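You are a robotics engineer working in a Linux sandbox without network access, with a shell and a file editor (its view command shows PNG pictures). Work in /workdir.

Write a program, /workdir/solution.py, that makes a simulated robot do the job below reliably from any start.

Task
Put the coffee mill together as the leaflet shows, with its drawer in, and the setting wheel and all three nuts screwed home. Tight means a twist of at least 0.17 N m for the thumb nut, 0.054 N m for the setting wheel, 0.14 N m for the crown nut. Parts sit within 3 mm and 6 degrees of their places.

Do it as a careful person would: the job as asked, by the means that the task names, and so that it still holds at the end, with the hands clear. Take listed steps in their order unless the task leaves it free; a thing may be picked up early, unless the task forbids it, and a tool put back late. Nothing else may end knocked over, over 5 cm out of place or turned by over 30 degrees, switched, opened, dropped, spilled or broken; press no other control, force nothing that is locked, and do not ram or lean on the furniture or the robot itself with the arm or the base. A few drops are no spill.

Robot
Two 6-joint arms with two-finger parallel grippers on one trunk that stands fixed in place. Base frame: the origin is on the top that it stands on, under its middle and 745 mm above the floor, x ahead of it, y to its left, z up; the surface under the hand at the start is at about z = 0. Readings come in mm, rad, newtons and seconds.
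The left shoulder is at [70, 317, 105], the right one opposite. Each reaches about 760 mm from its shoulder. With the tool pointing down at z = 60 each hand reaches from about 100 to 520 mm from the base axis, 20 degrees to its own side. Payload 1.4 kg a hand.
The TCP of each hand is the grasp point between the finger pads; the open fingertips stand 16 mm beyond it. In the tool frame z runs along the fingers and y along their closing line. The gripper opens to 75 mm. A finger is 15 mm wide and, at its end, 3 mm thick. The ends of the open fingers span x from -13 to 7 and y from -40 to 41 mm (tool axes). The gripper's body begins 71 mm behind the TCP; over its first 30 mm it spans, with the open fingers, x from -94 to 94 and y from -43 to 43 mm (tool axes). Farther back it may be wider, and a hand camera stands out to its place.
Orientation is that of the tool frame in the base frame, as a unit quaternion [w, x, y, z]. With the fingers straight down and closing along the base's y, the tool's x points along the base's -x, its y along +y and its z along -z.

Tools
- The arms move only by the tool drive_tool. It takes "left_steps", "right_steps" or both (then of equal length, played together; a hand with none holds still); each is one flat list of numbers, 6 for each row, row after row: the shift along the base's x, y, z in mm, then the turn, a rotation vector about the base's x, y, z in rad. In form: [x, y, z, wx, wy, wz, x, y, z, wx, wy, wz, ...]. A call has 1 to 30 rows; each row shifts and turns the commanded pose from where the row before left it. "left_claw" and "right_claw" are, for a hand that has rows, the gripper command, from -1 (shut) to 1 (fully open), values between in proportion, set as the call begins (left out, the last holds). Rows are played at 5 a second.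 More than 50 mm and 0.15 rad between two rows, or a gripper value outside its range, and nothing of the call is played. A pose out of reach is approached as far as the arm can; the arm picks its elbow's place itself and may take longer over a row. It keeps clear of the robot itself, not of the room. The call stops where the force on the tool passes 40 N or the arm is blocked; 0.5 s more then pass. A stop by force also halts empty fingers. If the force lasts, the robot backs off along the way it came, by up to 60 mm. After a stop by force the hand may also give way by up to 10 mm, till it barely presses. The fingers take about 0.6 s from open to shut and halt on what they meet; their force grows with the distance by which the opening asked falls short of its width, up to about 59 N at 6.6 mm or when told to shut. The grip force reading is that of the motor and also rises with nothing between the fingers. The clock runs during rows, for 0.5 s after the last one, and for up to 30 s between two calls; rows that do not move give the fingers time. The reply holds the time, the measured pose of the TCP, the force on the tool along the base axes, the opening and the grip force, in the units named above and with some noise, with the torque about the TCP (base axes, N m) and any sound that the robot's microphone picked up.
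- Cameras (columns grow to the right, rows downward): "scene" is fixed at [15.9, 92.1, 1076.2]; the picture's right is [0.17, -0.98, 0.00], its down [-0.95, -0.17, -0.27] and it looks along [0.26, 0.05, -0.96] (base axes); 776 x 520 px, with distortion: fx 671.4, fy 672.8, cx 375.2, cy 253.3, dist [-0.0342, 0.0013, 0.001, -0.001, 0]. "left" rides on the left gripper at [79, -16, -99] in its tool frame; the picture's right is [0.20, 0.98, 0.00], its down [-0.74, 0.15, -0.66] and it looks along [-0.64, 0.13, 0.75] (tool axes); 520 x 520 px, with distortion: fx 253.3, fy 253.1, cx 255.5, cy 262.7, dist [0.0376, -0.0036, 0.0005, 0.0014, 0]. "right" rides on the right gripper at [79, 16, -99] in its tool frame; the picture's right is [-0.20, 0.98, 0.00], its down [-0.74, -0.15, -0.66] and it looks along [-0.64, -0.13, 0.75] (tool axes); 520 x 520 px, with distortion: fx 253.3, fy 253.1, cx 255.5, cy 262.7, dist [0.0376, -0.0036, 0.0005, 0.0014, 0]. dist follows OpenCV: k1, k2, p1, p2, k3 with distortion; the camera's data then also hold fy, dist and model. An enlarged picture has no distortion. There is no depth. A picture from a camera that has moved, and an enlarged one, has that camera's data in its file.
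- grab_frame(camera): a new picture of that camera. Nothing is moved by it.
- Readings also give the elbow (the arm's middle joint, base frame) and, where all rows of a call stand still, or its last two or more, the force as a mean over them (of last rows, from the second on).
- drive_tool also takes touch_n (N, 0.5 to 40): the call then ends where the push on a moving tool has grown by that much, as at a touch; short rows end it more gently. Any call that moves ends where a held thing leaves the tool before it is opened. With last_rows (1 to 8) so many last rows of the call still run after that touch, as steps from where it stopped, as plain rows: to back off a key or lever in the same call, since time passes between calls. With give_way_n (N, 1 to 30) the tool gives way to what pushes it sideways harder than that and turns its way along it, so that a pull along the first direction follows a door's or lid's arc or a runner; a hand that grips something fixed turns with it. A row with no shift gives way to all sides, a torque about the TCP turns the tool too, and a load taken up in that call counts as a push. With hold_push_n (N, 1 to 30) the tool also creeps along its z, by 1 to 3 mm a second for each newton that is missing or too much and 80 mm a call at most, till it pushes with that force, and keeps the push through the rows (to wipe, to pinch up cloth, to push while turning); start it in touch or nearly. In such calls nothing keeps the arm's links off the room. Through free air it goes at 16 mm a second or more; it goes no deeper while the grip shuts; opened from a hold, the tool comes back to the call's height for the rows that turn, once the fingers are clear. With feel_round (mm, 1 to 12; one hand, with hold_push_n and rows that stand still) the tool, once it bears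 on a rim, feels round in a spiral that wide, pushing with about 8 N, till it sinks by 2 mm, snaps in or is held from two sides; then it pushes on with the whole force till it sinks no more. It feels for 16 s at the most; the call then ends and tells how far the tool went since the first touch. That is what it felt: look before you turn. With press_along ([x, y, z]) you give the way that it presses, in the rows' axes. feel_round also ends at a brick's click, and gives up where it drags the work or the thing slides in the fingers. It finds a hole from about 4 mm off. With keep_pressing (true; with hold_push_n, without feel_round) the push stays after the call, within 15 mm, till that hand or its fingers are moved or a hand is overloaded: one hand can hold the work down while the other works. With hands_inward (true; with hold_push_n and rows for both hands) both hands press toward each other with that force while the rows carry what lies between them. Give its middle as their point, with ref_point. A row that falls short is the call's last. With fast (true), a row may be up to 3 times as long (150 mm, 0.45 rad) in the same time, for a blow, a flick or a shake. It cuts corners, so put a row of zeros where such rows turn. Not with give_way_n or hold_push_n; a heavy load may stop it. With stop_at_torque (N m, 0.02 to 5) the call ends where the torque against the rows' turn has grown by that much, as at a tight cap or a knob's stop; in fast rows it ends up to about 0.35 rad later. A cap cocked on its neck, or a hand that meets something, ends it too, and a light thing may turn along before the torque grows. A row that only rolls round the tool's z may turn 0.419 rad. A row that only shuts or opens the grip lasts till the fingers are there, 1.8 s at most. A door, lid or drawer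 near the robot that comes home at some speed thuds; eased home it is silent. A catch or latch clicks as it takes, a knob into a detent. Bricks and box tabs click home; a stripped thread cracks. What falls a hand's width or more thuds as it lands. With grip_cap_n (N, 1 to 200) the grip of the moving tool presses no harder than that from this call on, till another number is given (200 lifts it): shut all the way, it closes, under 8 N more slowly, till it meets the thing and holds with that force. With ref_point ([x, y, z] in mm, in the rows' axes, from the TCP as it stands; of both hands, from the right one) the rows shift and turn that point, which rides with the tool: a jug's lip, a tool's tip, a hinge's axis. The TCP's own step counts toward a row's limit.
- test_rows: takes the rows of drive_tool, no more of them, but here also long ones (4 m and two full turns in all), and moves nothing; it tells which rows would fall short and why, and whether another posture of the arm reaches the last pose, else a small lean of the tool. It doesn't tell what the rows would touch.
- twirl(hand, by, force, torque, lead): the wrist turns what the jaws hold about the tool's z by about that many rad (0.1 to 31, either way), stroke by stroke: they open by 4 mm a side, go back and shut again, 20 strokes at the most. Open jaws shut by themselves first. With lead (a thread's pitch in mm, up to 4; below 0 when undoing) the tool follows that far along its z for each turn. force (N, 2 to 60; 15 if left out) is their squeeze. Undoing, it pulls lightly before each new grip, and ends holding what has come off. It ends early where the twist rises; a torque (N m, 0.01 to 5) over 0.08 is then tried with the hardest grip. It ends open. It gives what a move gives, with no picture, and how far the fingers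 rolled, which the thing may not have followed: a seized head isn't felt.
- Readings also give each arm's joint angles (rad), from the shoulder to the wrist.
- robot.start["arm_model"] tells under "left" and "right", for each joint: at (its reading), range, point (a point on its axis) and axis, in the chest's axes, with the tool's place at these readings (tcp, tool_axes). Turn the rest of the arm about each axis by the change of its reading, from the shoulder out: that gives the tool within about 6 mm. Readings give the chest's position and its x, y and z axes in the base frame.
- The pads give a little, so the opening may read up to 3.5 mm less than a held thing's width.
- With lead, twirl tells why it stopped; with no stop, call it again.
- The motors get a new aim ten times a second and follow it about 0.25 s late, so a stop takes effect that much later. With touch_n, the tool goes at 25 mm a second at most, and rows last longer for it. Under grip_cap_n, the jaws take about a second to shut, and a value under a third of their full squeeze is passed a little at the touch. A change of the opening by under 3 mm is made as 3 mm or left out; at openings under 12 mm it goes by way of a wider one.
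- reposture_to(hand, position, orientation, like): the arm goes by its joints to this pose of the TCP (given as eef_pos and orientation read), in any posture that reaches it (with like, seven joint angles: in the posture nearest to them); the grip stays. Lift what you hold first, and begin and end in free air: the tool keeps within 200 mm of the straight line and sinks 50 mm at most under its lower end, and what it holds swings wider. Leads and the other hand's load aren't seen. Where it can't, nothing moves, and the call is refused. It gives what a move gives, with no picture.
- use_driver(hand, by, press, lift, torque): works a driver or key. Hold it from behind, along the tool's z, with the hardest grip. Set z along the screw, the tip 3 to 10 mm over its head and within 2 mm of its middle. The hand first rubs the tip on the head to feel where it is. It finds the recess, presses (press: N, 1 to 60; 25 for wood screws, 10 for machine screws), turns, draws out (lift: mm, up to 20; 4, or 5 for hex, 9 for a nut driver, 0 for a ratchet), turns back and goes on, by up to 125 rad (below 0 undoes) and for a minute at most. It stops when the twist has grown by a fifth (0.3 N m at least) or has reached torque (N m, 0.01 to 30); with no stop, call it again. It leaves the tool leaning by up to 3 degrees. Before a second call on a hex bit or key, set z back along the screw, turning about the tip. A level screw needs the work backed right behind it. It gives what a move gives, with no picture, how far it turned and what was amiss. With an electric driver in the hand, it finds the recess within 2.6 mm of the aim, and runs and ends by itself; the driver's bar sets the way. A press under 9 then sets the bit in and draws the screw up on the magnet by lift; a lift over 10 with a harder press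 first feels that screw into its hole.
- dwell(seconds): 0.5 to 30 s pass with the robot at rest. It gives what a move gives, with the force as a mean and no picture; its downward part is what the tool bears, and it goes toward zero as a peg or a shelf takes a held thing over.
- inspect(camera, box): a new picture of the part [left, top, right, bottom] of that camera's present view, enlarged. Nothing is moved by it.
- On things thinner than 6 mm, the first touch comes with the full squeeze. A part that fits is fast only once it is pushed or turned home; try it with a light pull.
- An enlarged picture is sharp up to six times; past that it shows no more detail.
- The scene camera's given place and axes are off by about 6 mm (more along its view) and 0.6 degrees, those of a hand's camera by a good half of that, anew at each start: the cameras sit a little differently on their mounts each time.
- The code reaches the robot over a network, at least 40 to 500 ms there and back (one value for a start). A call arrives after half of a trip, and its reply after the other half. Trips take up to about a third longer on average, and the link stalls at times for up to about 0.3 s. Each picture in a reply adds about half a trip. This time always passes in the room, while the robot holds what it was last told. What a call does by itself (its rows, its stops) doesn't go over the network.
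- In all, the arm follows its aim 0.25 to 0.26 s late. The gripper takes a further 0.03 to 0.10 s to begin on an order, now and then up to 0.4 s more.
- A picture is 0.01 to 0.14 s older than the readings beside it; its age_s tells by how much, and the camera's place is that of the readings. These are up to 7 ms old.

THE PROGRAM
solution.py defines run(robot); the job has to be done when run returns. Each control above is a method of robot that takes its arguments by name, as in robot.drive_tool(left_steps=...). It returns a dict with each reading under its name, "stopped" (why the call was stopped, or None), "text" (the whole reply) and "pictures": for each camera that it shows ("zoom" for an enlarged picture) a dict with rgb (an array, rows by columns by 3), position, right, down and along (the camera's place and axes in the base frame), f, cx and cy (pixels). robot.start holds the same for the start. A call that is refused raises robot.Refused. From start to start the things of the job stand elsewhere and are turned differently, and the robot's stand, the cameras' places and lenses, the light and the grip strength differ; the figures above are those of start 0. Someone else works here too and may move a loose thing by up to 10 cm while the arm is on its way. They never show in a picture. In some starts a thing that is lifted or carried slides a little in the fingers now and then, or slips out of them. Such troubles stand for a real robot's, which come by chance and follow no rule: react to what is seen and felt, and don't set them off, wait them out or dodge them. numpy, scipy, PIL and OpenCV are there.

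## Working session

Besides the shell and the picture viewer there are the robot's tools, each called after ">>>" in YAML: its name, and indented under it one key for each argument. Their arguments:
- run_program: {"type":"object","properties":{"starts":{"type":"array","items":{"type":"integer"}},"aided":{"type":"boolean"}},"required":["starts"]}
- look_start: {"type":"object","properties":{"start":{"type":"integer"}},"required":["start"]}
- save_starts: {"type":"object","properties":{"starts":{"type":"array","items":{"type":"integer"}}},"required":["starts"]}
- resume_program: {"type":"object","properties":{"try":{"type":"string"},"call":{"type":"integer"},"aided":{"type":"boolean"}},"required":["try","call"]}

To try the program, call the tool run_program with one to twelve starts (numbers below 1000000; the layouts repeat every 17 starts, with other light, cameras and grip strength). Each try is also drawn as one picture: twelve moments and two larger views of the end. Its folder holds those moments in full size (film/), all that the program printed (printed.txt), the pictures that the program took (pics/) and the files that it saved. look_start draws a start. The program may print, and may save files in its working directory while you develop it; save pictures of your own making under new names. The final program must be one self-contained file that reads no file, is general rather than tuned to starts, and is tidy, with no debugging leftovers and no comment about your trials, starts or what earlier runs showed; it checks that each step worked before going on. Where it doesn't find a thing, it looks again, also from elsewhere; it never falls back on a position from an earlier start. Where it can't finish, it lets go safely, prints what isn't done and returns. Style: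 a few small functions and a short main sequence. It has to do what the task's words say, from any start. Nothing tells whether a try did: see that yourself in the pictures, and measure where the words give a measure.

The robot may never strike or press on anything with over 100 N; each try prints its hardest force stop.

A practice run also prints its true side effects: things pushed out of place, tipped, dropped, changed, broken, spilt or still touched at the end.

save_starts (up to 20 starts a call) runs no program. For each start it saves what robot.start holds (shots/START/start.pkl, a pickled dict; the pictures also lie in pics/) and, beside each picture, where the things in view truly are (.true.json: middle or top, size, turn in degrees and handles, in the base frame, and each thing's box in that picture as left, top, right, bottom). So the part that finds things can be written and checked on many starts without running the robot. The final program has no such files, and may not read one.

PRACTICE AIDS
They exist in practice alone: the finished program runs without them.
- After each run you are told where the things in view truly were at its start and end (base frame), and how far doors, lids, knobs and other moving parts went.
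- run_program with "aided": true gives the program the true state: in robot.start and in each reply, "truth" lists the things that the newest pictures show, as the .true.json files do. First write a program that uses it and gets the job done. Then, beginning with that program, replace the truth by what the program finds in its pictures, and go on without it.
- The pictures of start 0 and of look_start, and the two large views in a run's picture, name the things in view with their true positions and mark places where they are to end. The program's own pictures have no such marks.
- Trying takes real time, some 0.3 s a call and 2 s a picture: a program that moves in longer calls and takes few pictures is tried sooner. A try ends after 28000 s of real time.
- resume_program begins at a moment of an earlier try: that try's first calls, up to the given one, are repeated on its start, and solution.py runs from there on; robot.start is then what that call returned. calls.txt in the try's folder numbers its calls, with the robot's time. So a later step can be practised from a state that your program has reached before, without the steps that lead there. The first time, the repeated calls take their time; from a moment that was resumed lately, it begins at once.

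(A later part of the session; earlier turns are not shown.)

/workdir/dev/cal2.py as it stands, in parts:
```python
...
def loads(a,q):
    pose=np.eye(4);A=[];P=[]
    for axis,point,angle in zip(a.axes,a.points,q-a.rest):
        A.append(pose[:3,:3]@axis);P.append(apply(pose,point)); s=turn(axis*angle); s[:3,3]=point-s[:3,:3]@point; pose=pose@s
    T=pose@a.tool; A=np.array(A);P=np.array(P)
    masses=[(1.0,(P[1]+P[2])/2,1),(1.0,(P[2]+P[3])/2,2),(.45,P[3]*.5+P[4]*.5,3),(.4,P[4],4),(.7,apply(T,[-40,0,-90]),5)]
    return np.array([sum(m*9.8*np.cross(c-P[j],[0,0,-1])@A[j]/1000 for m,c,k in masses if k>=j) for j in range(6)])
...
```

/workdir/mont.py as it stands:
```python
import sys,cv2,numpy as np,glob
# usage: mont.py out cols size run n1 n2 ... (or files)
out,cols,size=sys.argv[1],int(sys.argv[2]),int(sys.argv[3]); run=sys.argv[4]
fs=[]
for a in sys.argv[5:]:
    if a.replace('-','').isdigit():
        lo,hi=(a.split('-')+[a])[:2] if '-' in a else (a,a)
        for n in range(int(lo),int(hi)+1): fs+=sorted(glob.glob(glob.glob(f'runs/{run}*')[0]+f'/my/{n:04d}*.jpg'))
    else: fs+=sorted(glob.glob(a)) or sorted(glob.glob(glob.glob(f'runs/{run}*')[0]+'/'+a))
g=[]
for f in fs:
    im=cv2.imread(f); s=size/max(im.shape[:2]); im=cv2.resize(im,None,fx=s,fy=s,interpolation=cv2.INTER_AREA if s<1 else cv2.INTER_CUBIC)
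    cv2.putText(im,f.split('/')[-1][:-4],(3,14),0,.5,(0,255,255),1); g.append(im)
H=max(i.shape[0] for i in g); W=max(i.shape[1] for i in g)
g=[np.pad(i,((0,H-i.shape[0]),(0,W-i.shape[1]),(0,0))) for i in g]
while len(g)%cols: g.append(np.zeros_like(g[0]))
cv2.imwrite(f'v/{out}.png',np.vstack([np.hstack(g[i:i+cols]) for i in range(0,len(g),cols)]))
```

View /workdir/v/a.png

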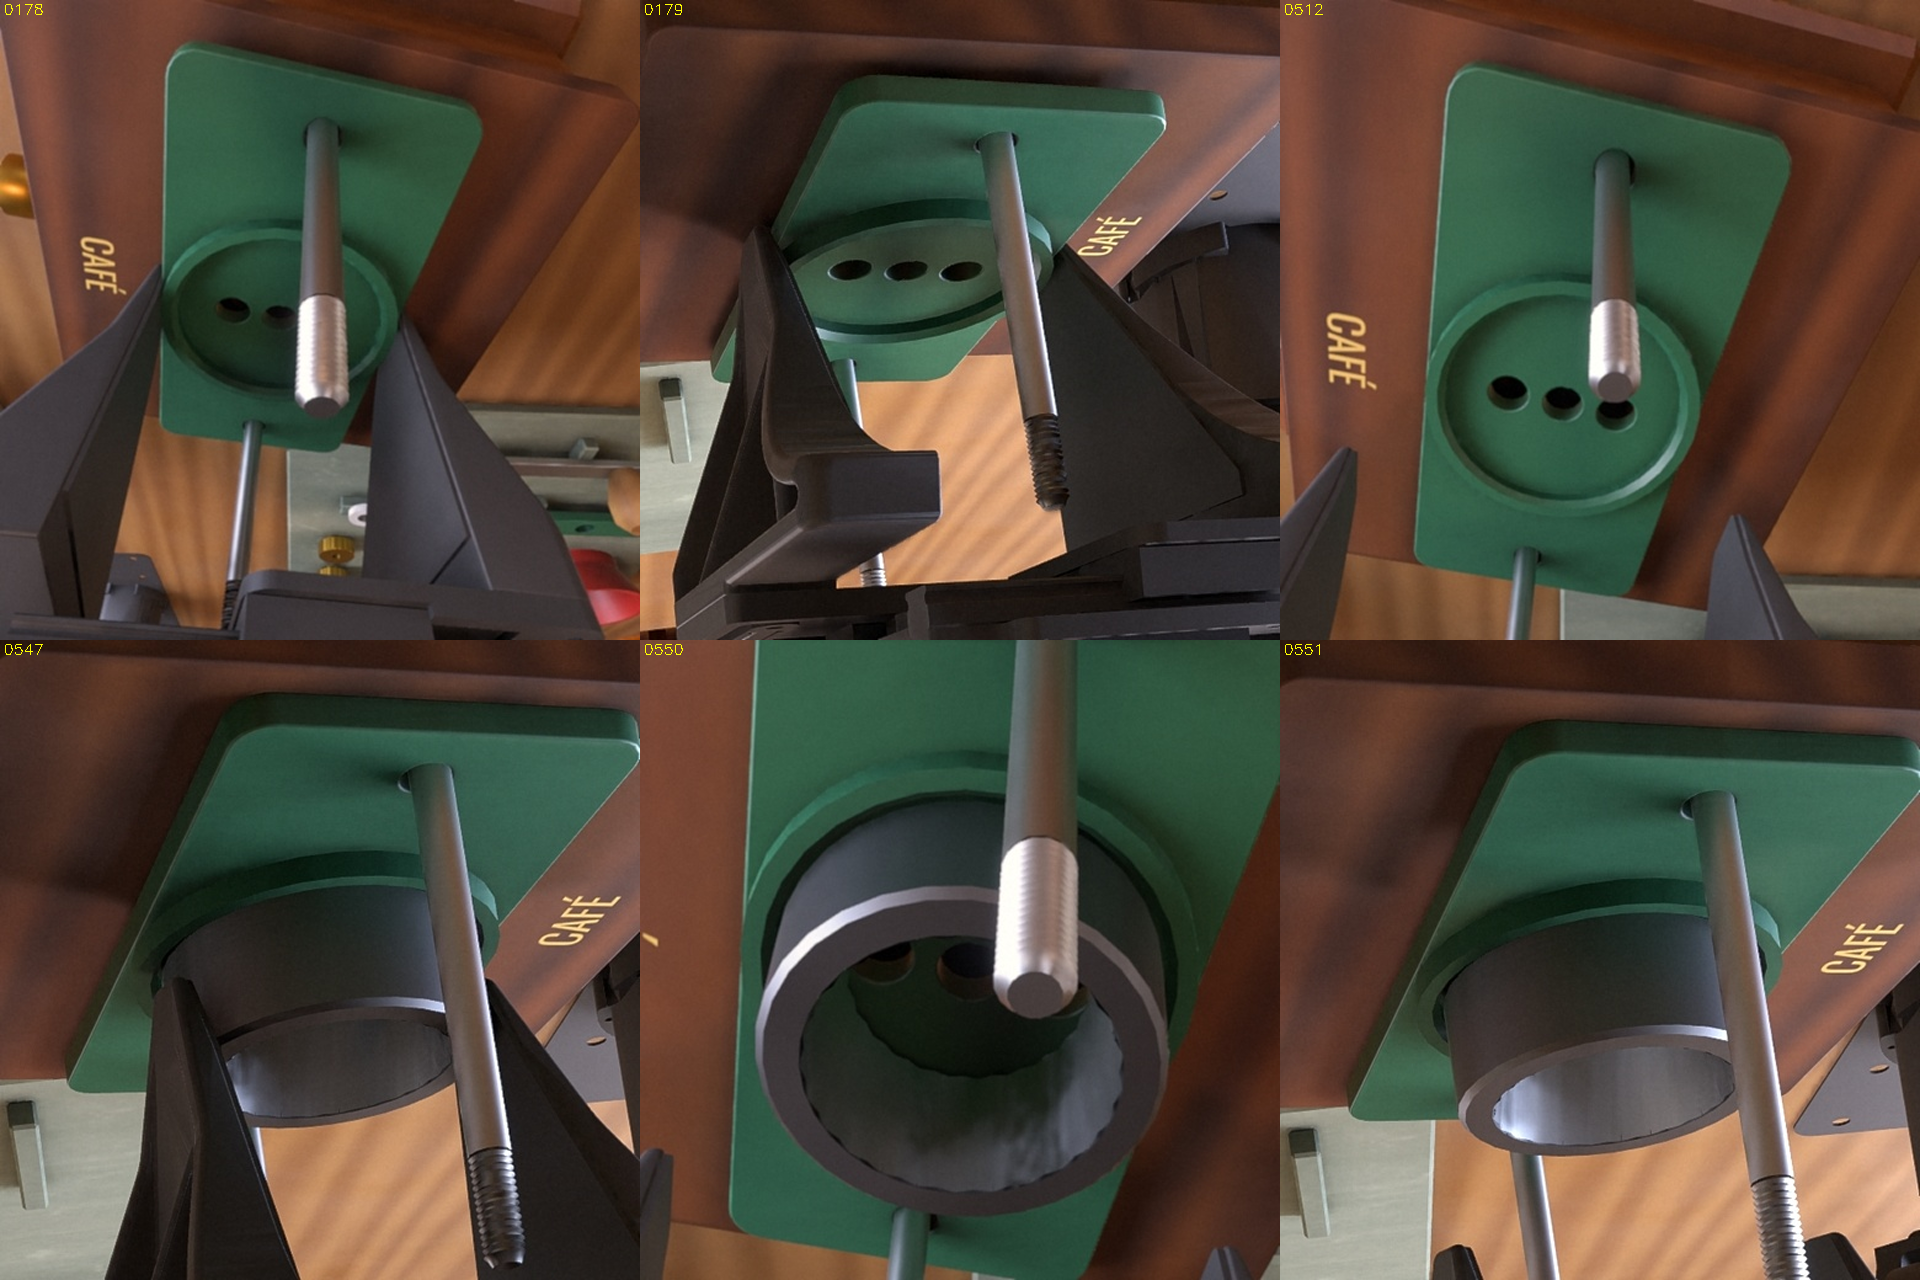

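```bash
cd /workdir; cat > dev/t2.py <<'E'
import json,glob,sys
for run in ('017','018','019','020','021','022'):
    last=None
    for l in open(glob.glob(f'runs/{run}*9/log.jsonl')[0]):
        d=json.loads(l); T=d['r'].get('truth') or []
        s=[(t['name'][5:],t['foot_top_z'],t.get('tilt')) for t in T if t['name'] in('burr ring','burr spindle') and t['centre'][1]<200 and t['foot_top_z'][0]<80]
        if s and s!=last: print(run,d['n'],s); last=s
E
python3 dev/t2.py; grep -B3 -A14 -i "ring" runs/017_start9/out.txt | cut -c1-150 | head -50; python3 - <<'E'
import json
for l in open('/workdir/runs/022_start9/log.jsonl'):
    d=json.loads(l)
    if 536<d['n']<550 and d['name']=='drive_tool': print(d['n'],d['r']['left_eef_pos'],d['r']['left_force'])
E
```

```text
018 13 [('ring', [75.0, 95.0], 0)]
018 16 [('ring', [76.0, 97.0], 1)]
018 17 [('ring', [76.0, 96.0], 1)]
018 19 [('ring', [74.0, 94.0], 0)]
018 22 [('ring', [69.0, 89.0], 0)]
018 25 [('ring', [68.0, 88.0], 0)]
018 28 [('ring', [67.0, 87.0], 0)]
018 44 [('ring', [67.0, 87.0], 0), ('spindle', [73.0, 177.0], 1)]
018 47 [('ring', [67.0, 87.0], 0), ('spindle', [71.0, 175.0], 1)]
018 50 [('ring', [67.0, 87.0], 0), ('spindle', [71.0, 176.0], 2)]
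018 53 [('ring', [67.0, 87.0], 0), ('spindle', [72.0, 176.0], 2)]
018 59 [('ring', [67.0, 87.0], 0), ('spindle', [72.0, 177.0], 2)]
018 62 [('ring', [67.0, 87.0], 0), ('spindle', [64.0, 169.0], 2)]
018 65 [('ring', [67.0, 87.0], 0), ('spindle', [59.0, 163.0], 2)]
018 68 [('ring', [67.0, 87.0], 0), ('spindle', [59.0, 162.0], 0)]
019 1 [('ring', [67.0, 87.0], 0), ('spindle', [59.0, 162.0], 0)]
020 1 [('ring', [67.0, 87.0], 0), ('spindle', [59.0, 162.0], 0)]
021 1 [('ring', [67.0, 87.0], 0), ('spindle', [59.0, 162.0], 0)]
022 527 [('ring', [77.0, 99.0], 1)]
022 530 [('ring', [74.0, 95.0], 0)]
022 536 [('ring', [75.0, 95.0], 0)]
022 539 [('ring', [73.0, 93.0], 0)]
022 542 [('ring', [69.0, 89.0], 0)]
022 566 [('ring', [69.0, 89.0], 0), ('spindle', [72.0, 178.0], 4)]
022 569 [('ring', [69.0, 89.0], 0), ('spindle', [70.0, 176.0], 5)]
022 572 [('ring', [69.0, 89.0], 0), ('spindle', [71.0, 177.0], 5)]
022 575 [('ring', [69.0, 89.0], 0), ('spindle', [71.0, 177.0], 6)]
022 578 [('ring', [69.0, 89.0], 0), ('spindle', [71.0, 178.0], 6)]
022 581 [('ring', [69.0, 89.0], 0), ('spindle', [72.0, 179.0], 7)]
022 584 [('ring', [69.0, 89.0], 0), ('spindle', [73.0, 180.0], 7)]
022 587 [('ring', [69.0, 89.0], 0), ('spindle', [72.0, 179.0], 7)]
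022 590 [('ring', [69.0, 89.0], 0), ('spindle', [65.0, 171.0], 7)]
022 596 [('ring', [69.0, 89.0], 0), ('spindle', [65.0, 172.0], 7)]
022 599 [('ring', [69.0, 89.0], 0), ('spindle', [65.0, 171.0], 6)]
539 [203.6, 141.7, 95.1] [-0.6, -0.1, -0.6]
542 [203.4, 141.1, 90.8] [-1.2, -1.1, 3.6]
545 [203.4, 141.1, 90.8] [-0.1, -0.4, 2.7]
548 [203.3, 141.4, 88.8] [-0.4, -1.7, 1.0]
549 [203.7, 141.7, 129.6] [-0.4, 0.7, -0.3]
```

```bash
cd /workdir; grep -E "^\[(55[0-9]|56[0-9]|57[0-9]|58[0-9])\]" runs/022_start9/fits.txt | cut -c1-230; python3 mont.py a 3 640 022_start9 my/0560_fit.jpg my/0564_fit.jpg my/0565_fit.jpg my/0588.jpg my/0588_fit.jpg my/0589_fit.jpg
```

```text
[551]   fit fit_mill [550, 551]  ring 0.87/796 [ 0.3 -0.2  2.   0.   0.2 -0. ] - 0.73/1316 [-0.4 -0.2 -0.2  0.2  0.   0.1] [-0. -0. -0.] [0.2 0.  0.1]
[553]   fit sight [553]  spindle 0.71/255 (429.6,375.6,24.0 yaw -87.8 tilt 0.1)[-1.  -0.3  1.5 -0.1  0.1 -0.4]
[555]   fit sight [555]  spindle 0.62/337 (429.0,375.5,23.4 yaw -85.3 tilt 0.1)[ 0.5 -0.2 -0.7 -0.1 -0.1  2.5]
[560]   fit check_hold [560]  spindle 0.75/249 (427.8,375.8,48.2 yaw -85.7 tilt 0.8)[-0.   0.  -0.6 -0.5  0.1 -0.3]
[560]   fit check_hold [560]  spindle 0.75/249 (427.8,375.8,48.2 yaw -85.8 tilt 0.8)[ 0.3 -0.5 -0.2 -0.5  0.1 -0.4]
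[563]   fit sight [563]  - 0.80/866 (209.4,138.2,0.3 yaw -99.9 tilt 0.1)[-0.3 -2.8  2.4 -0.1 -0.3  0.2]
[565]   fit fit_mill [564, 565]  spindle 0.68/183 [-0.5  0.  -0.4  0.3  2.9 -0.8] - 0.83/1576 [ 0.9  0.6 -1.3  0.   0.  -0.1] [-0. -0. -0.] [ 0.   0.1 -0. ]
[568]   fit fit_mill [567, 568]  spindle 0.57/287 [ 0.2  0.  -0.1  0.1  0.1 -2.3] - 0.86/982 [ 0.1 -0.1  0.   0.  -0.3 -0.1] seat 0.71/460 [-0.6  0.3  0.1 -0.2  0.4  0.1] [-0.  0. -0.] [-0.1 -0.2  0.1]
[571]   fit fit_mill [570, 571]  spindle 0.59/285 [-0.2 -0.1 -0.2 -0.   0.3 -1.3] - 0.86/996 [ 0.6  0.1 -0.2 -0.  -0.1  0.1] seat 0.74/474 [ 0.2  0.2  0.3 -0.3  0.2 -0. ] [ 0.  0. -0.] [-0.  -0.1  0.1]
[574]   fit fit_mill [573, 574]  spindle 0.60/272 [ 0.7 -0.1 -1.6 -0.   1.9 -0.6] - 0.85/1003 [-0.   0.2 -0.   0.   0.  -0.1] seat 0.74/470 [-0.   0.2 -0.  -0.1  0.1 -0.1] [-0. -0.  0.] [ 0.  -0.  -0.1]
[577]   fit fit_mill [576, 577]  spindle 0.60/267 [ 0.1  0.1 -0.1  0.1  0.2 -0.4] - 0.86/984 [-0.  -0.3  0.3 -0.  -0.   0. ] seat 0.74/477 [ 0.  -0.2  0.2 -0.2 -0.  -0.1] [0. 0. 0.] [ 0. -0. -0.]
[580]   fit fit_mill [579, 580]  spindle 0.60/265 [-0.1  0.  -0.   0.   0.1 -0.4] - 0.86/984 [-0.   0.1  0.   0.  -0.  -0.1] seat 0.74/478 [ 0.   0.1 -0.  -0.1 -0.  -0.2] [-0. -0.  0.] [ 0.  -0.  -0.2]
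[583]   fit fit_mill [582, 583]  spindle 0.60/284 [-0.2 -0.1  0.2 -0.1 -0.2 -0.1] - 0.85/980 [-0.2 -0.3  0.  -0.   0.  -0.1] seat 0.76/466 [-0.2 -0.2 -0.1 -0.1 -0.1 -0.2] [ 0. -0.  0.] [ 0.   0.  -0.1]
[586]   fit fit_mill [585, 586]  spindle 0.63/276 [ 0.1  0.1  0.   0.1 -0.1 -0.5] - 0.85/962 [ 0.1  0.7 -0.1  0.1  0.  -0. ] seat 0.74/468 [ 0.2  0.7 -0.1  0.   0.  -0. ] [-0. -0. -0.] [ 0.   0.  -0.1]
[589]   fit fit_mill [588, 589]  spindle 0.61/271 [ 0.  -0.1 -0.1 -0.1  0.2  0.4] - 0.85/982 [ 0.3 -0.2  0.3 -0.1 -0.1 -0.1] seat 0.75/473 [ 0.2 -0.1  0.3 -0.1 -0.1 -0. ] [0. 0. 0.] [-0.  -0.1 -0.1]
```

View /workdir/v/a.png

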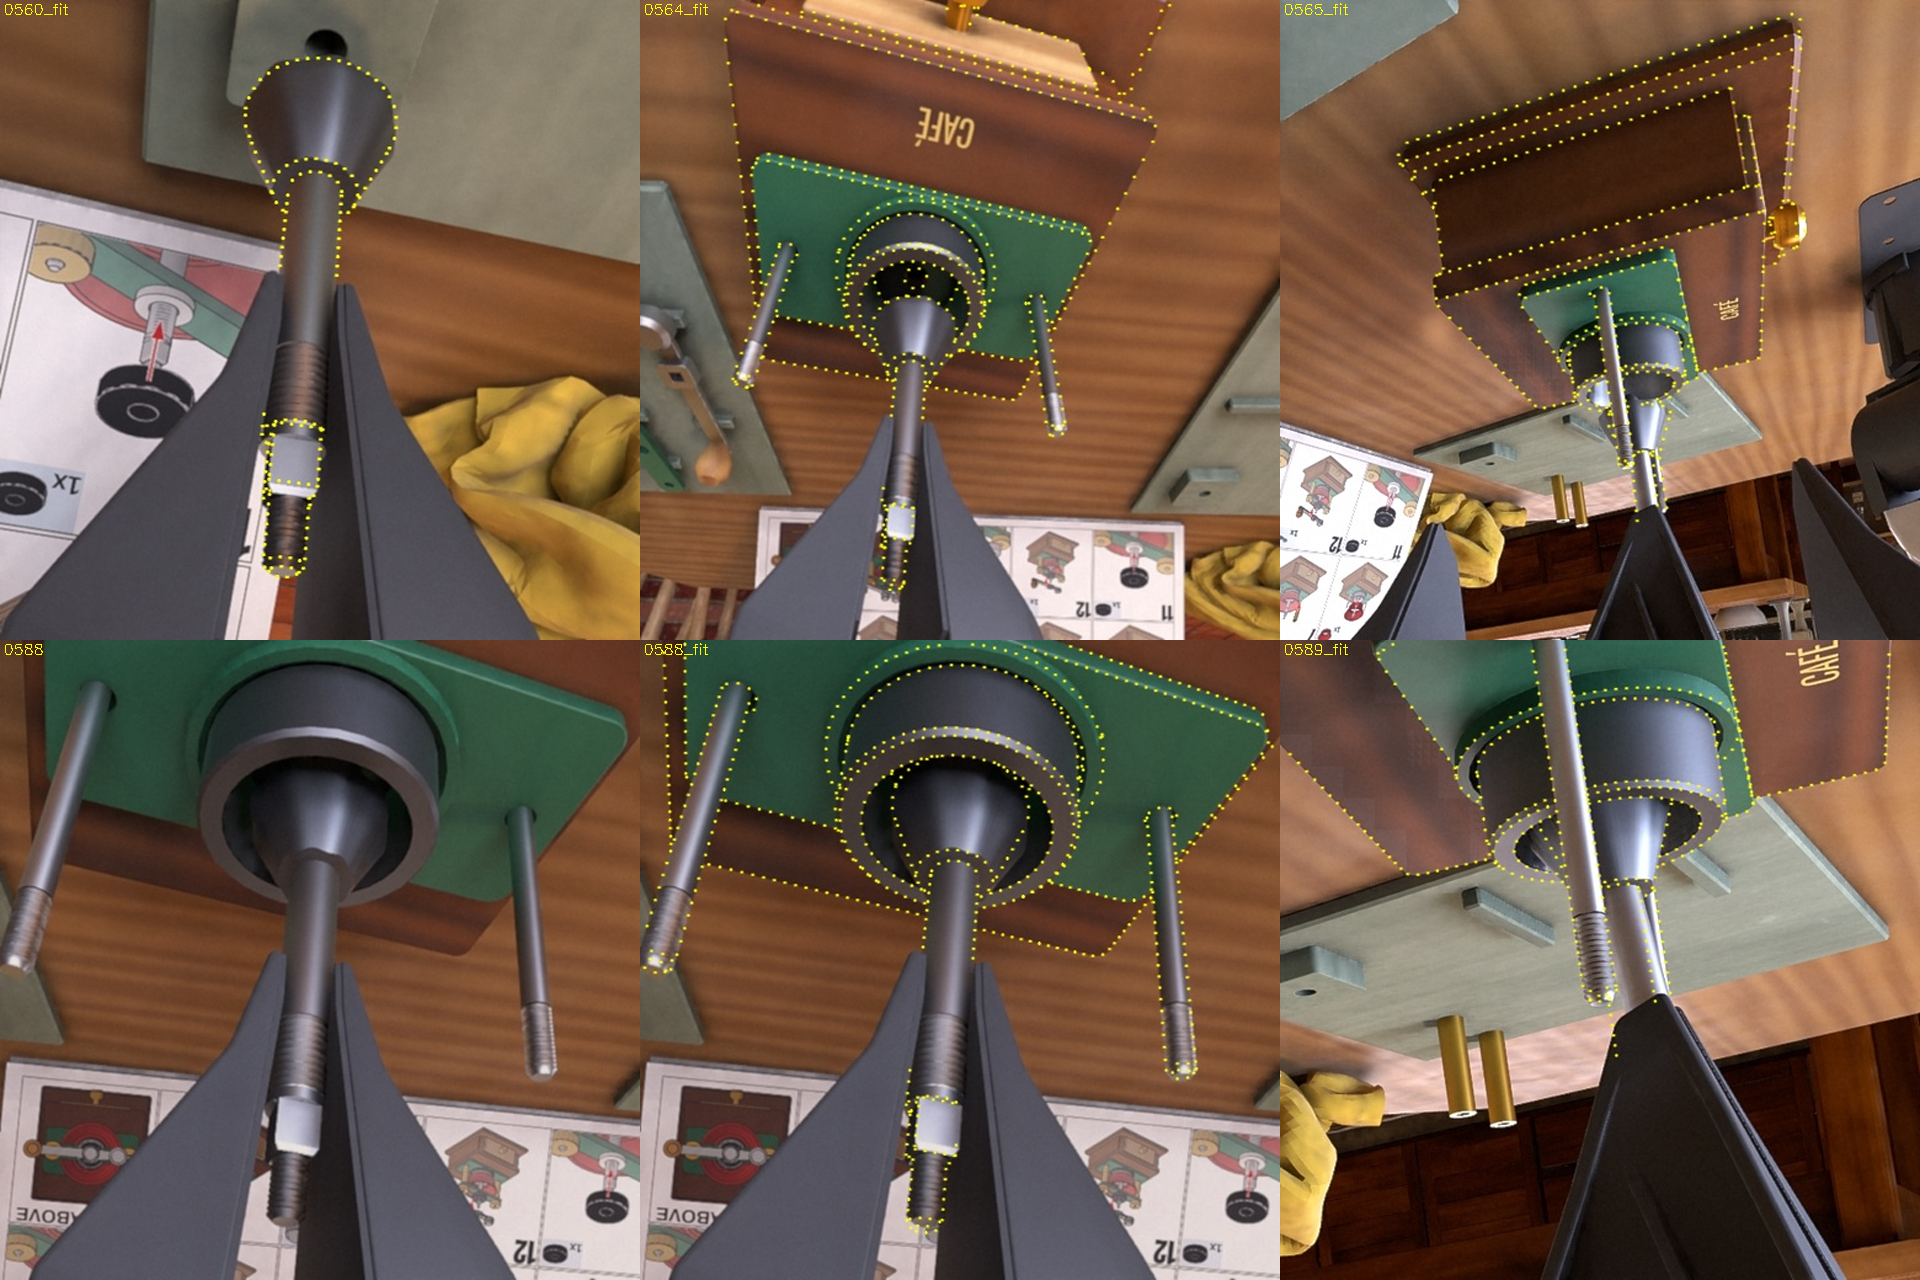

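```bash
cd /workdir; cat dev/param.py | head -40; grep -n "spindle" runs/020_start9/fits.txt runs/018_start9/fits.txt runs/018_start9/out.txt | head -8 | cut -c1-200; python3 mont.py a 4 480 018 my/003[0-9].jpg my/006[7-9].jpg my/007[0-2].jpg
```

```text
# parametric models for measuring
from core import *
def tube(ri,ro,z0,z1,**k): return lathe((ri,z0),(ro,z0),(ro,z1),(ri,z1),(ri,z0),(ro,z0),**k)
def box(bx=72,by0=-86,by1=67,bz=10,bb=3,tx=67,ty0=-62,ty1=62,tz0=58,tz=68,tc=4,wx=64,wi=41,wy0=-59,wy1=59,hr=19,sx=50,sr=3,sz=138):
    m=block(-bx,bx,by0,by1,0,bz,bevel=bb)+block(-tx,tx,ty0,ty1,tz0,tz,tc)+block(-wx,-wi,wy0,wy1,bz,tz0)+block(wi,wx,wy0,wy1,bz,tz0)+block(-wi,wi,wy1-10,wy1-.8,bz,tz0)+hole(hr,tz,sides=32)
    for s in (-1,1): m+=lathe((sr,tz-1),(sr,tz),(sr,sz-1),(sr-1,sz),(0,sz),x=s*sx,sides=16)
    return m
def drawer(fx=46,fz0=0,fz=41,ft=6,wx=40,wt=4,wz=36,L=98,kz=20,kl=23,kr=9,fl=4,bt=6):
    m=block(-fx,fx,-ft,0,fz0,fz)+block(-wx,-wx+wt,0,L-3,0,wz)+block(wx-wt,wx,0,L-3,0,wz)+block(-wx+3,wx-3,L-bt,L,0,wz-1)+block(-wx+wt,wx-wt,0,L-bt,0,fl)
    return m+lathe((4,-1),(4,0),(4,kl-14),(kr-1.5,kl-13),(kr,kl-4),(kr-3,kl),(0,kl),sides=20).moved(at(0,-ft,kz)@roll(90))
def seat(a=61,b=31,t=5,c=5,ro=30,ri=26.6,h=9,rt=29.5,rit=27.3,hx=50,hr=3.7,cr=4.4,oy=12.3,orr=4.4):
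    return block(-a,a,-b,b,0,t,c)+lathe((ro,t-1),(ro,t),(ro,h),(ri,h),(ri,t),(0,t))+hole(hr,t,hx)+hole(hr,t,-hx)+hole(cr,t)+hole(orr,t,0,oy)+hole(orr,t,0,-oy)
def ring(ro=26,c=1,h=20,ri=20,rb=17):
    return lathe((rb,0),(ro,0),(ro,h-c),(ro-c,h),(ri,h),(rb,0),(ro,0))
def spindle(rb=14.5,rt=7.5,ch=20,r=5,z1=72,sq=3.5,z2=82,r2=2.9,h=93):
    return lathe((0,-10),(4,-10),(4,0),(rb,0),(rt,ch),(r,ch),(r,z1),(0,z1),sides=24)+block(-sq,sq,-sq,sq,z1,z2)+lathe((r2,z2-1),(r2,z2),(r2,h-1),(r2-1,h),(0,h),sides=16)
def hopper(r0=29,z0=10,r1=41.5,h=32,r2=38.5,r3=24,z3=10,r4=20,z4=5):
    return lathe((26.5,0),(r0,0),(r0,z0),(r1,h),(r2,h),(r3,z3),(r4,z4),(26.5,z4),(26.5,0),(r0,0),sides=40)
def pillar(ri=3.5,ro=7,h=50.5): return tube(ri,ro,0,h,sides=24)
def bridge(a=61,b=10,t=6,c=4,hx=50,hr=3.7,cr=5.6): return block(-a,a,-b,b,0,t,c)+hole(hr,t,hx)+hole(hr,t,-hx)+hole(cr,t)
def washer(ri=5.4,ro=11,h=4): return tube(ri,ro,0,h)
def nut(ri=3.2,ro=12.3,h=12,z0=2,r0=8): return lathe((ri,0),(r0,0),(r0,z0),(ro,z0),(ro,h),(ri,h),(ri,0),(r0,0))
def wheel(ri=5.1,ro=16.8,h=10): return tube(ri,ro,0,h)
def crown(r0=7,z0=2,ro=10.8,z1=12,rd=9,h=17,r2=7,z2=15):
    return lathe((0,0),(r0,0),(r0,z0),(ro,z0),(ro,z1),(rd,z1),(r2,z2),(3.5,h-.5),(0,h))
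def crank(a=10,h=9,c=4,sq=3.8,w=6,z0=0,t=5,x1=85,cx=-35,cr=12,ch=12,cb=3,kx=78,k0=6,k1=11,kz1=22,k2=10.5,kz2=30,k3=6,kh=36):
    return (block(-a,a,-a,a,0,h,c)+block(a-1,x1,-w,w,z0,t)+block(cx,1-a,-w,w,z0,t)+hole(sq*2**.5,h,sides=4).moved(at(yaw=45))+lathe((0,0),(cr,0),(cr,ch-cb),(cr-cb,ch),(0,ch),x=cx)
      +lathe((k0,t-1),(k0,t),(k1,kz1),(k2,kz2),(k3,kh),(0,kh),x=kx,sides=24))
def board(a=120,b=135,h=8,c=1.5): return block(-a,a,-b,b,0,h,bevel=c)
runs/018_start9/fits.txt:11:[32]   fit sight [32]  spindle 0.69/253 (430.7,378.5,23.3 yaw -87.2 tilt 0.1)[-0.6  0.   0.8 -0.1  0.1  0.3]
runs/018_start9/fits.txt:12:[34]   fit sight [34]  spindle 0.64/340 (430.6,378.2,23.5 yaw -87.8 tilt 0.1)[-1.1 -0.4  1.  -0.1  0.  -0.6]
runs/018_start9/fits.txt:14:[43]   fit compare [42, 43]  spindle 0.67/181 [ 0.6 -0.2 -0.8 -0.2  0.4  0.4] - 0.78/1600 [ 0.2 -1.   0.4 -0.3 -0.2 -0.2] [0. 0. 0.] [-0.2  0.1 -0.1]
runs/018_start9/fits.txt:15:[46]   fit compare [45, 46]  spindle 0.61/298 [-0.2 -0.  -0.  -0.   0.5  0.3] - 0.76/1446 [ 0.4 -0.4  0.5 -0.3 -0.2 -0.4] [0. 0. 0.] [-0.6 -0.1 -0.4]
runs/018_start9/fits.txt:16:[49]   fit compare [48, 49]  spindle 0.68/292 [-0.2 -0.1 -0.  -0.1  0.2  0.4] - 0.77/1449 [-0.4 -0.7  0.2 -0.2 -0.  -0.2] [ 0. -0.  0.] [-0.3  0.  -0.3]
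runs/018_start9/fits.txt:17:[52]   fit compare [51, 52]  spindle 0.66/290 [-0.  -0.  -0.1 -0.   0.2  0.3] - 0.77/1449 [ 0.2  0.1 -0.2 -0.1  0.   0. ] [ 0. -0.  0.] [-0.2 -0.  -0. ]
runs/018_start9/fits.txt:18:[55]   fit compare [54, 55]  spindle 0.65/294 [ 0.1  0.  -0.   0.  -0.1  0.3] - 0.77/1436 [-0.4  0.  -0.   0.   0.  -0.1] [-0. -0.  0.] [-0.   0.1 -0.1]
runs/018_start9/fits.txt:19:[58]   fit compare [57, 58]  spindle 0.65/294 [-0.1 -0.1 -0.1 -0.1  0.3  0.5] - 0.76/1437 [ 0.1 -0.  -0.  -0.   0.   0.1] [ 0. -0. -0.] [-0.  0.  0.]
```

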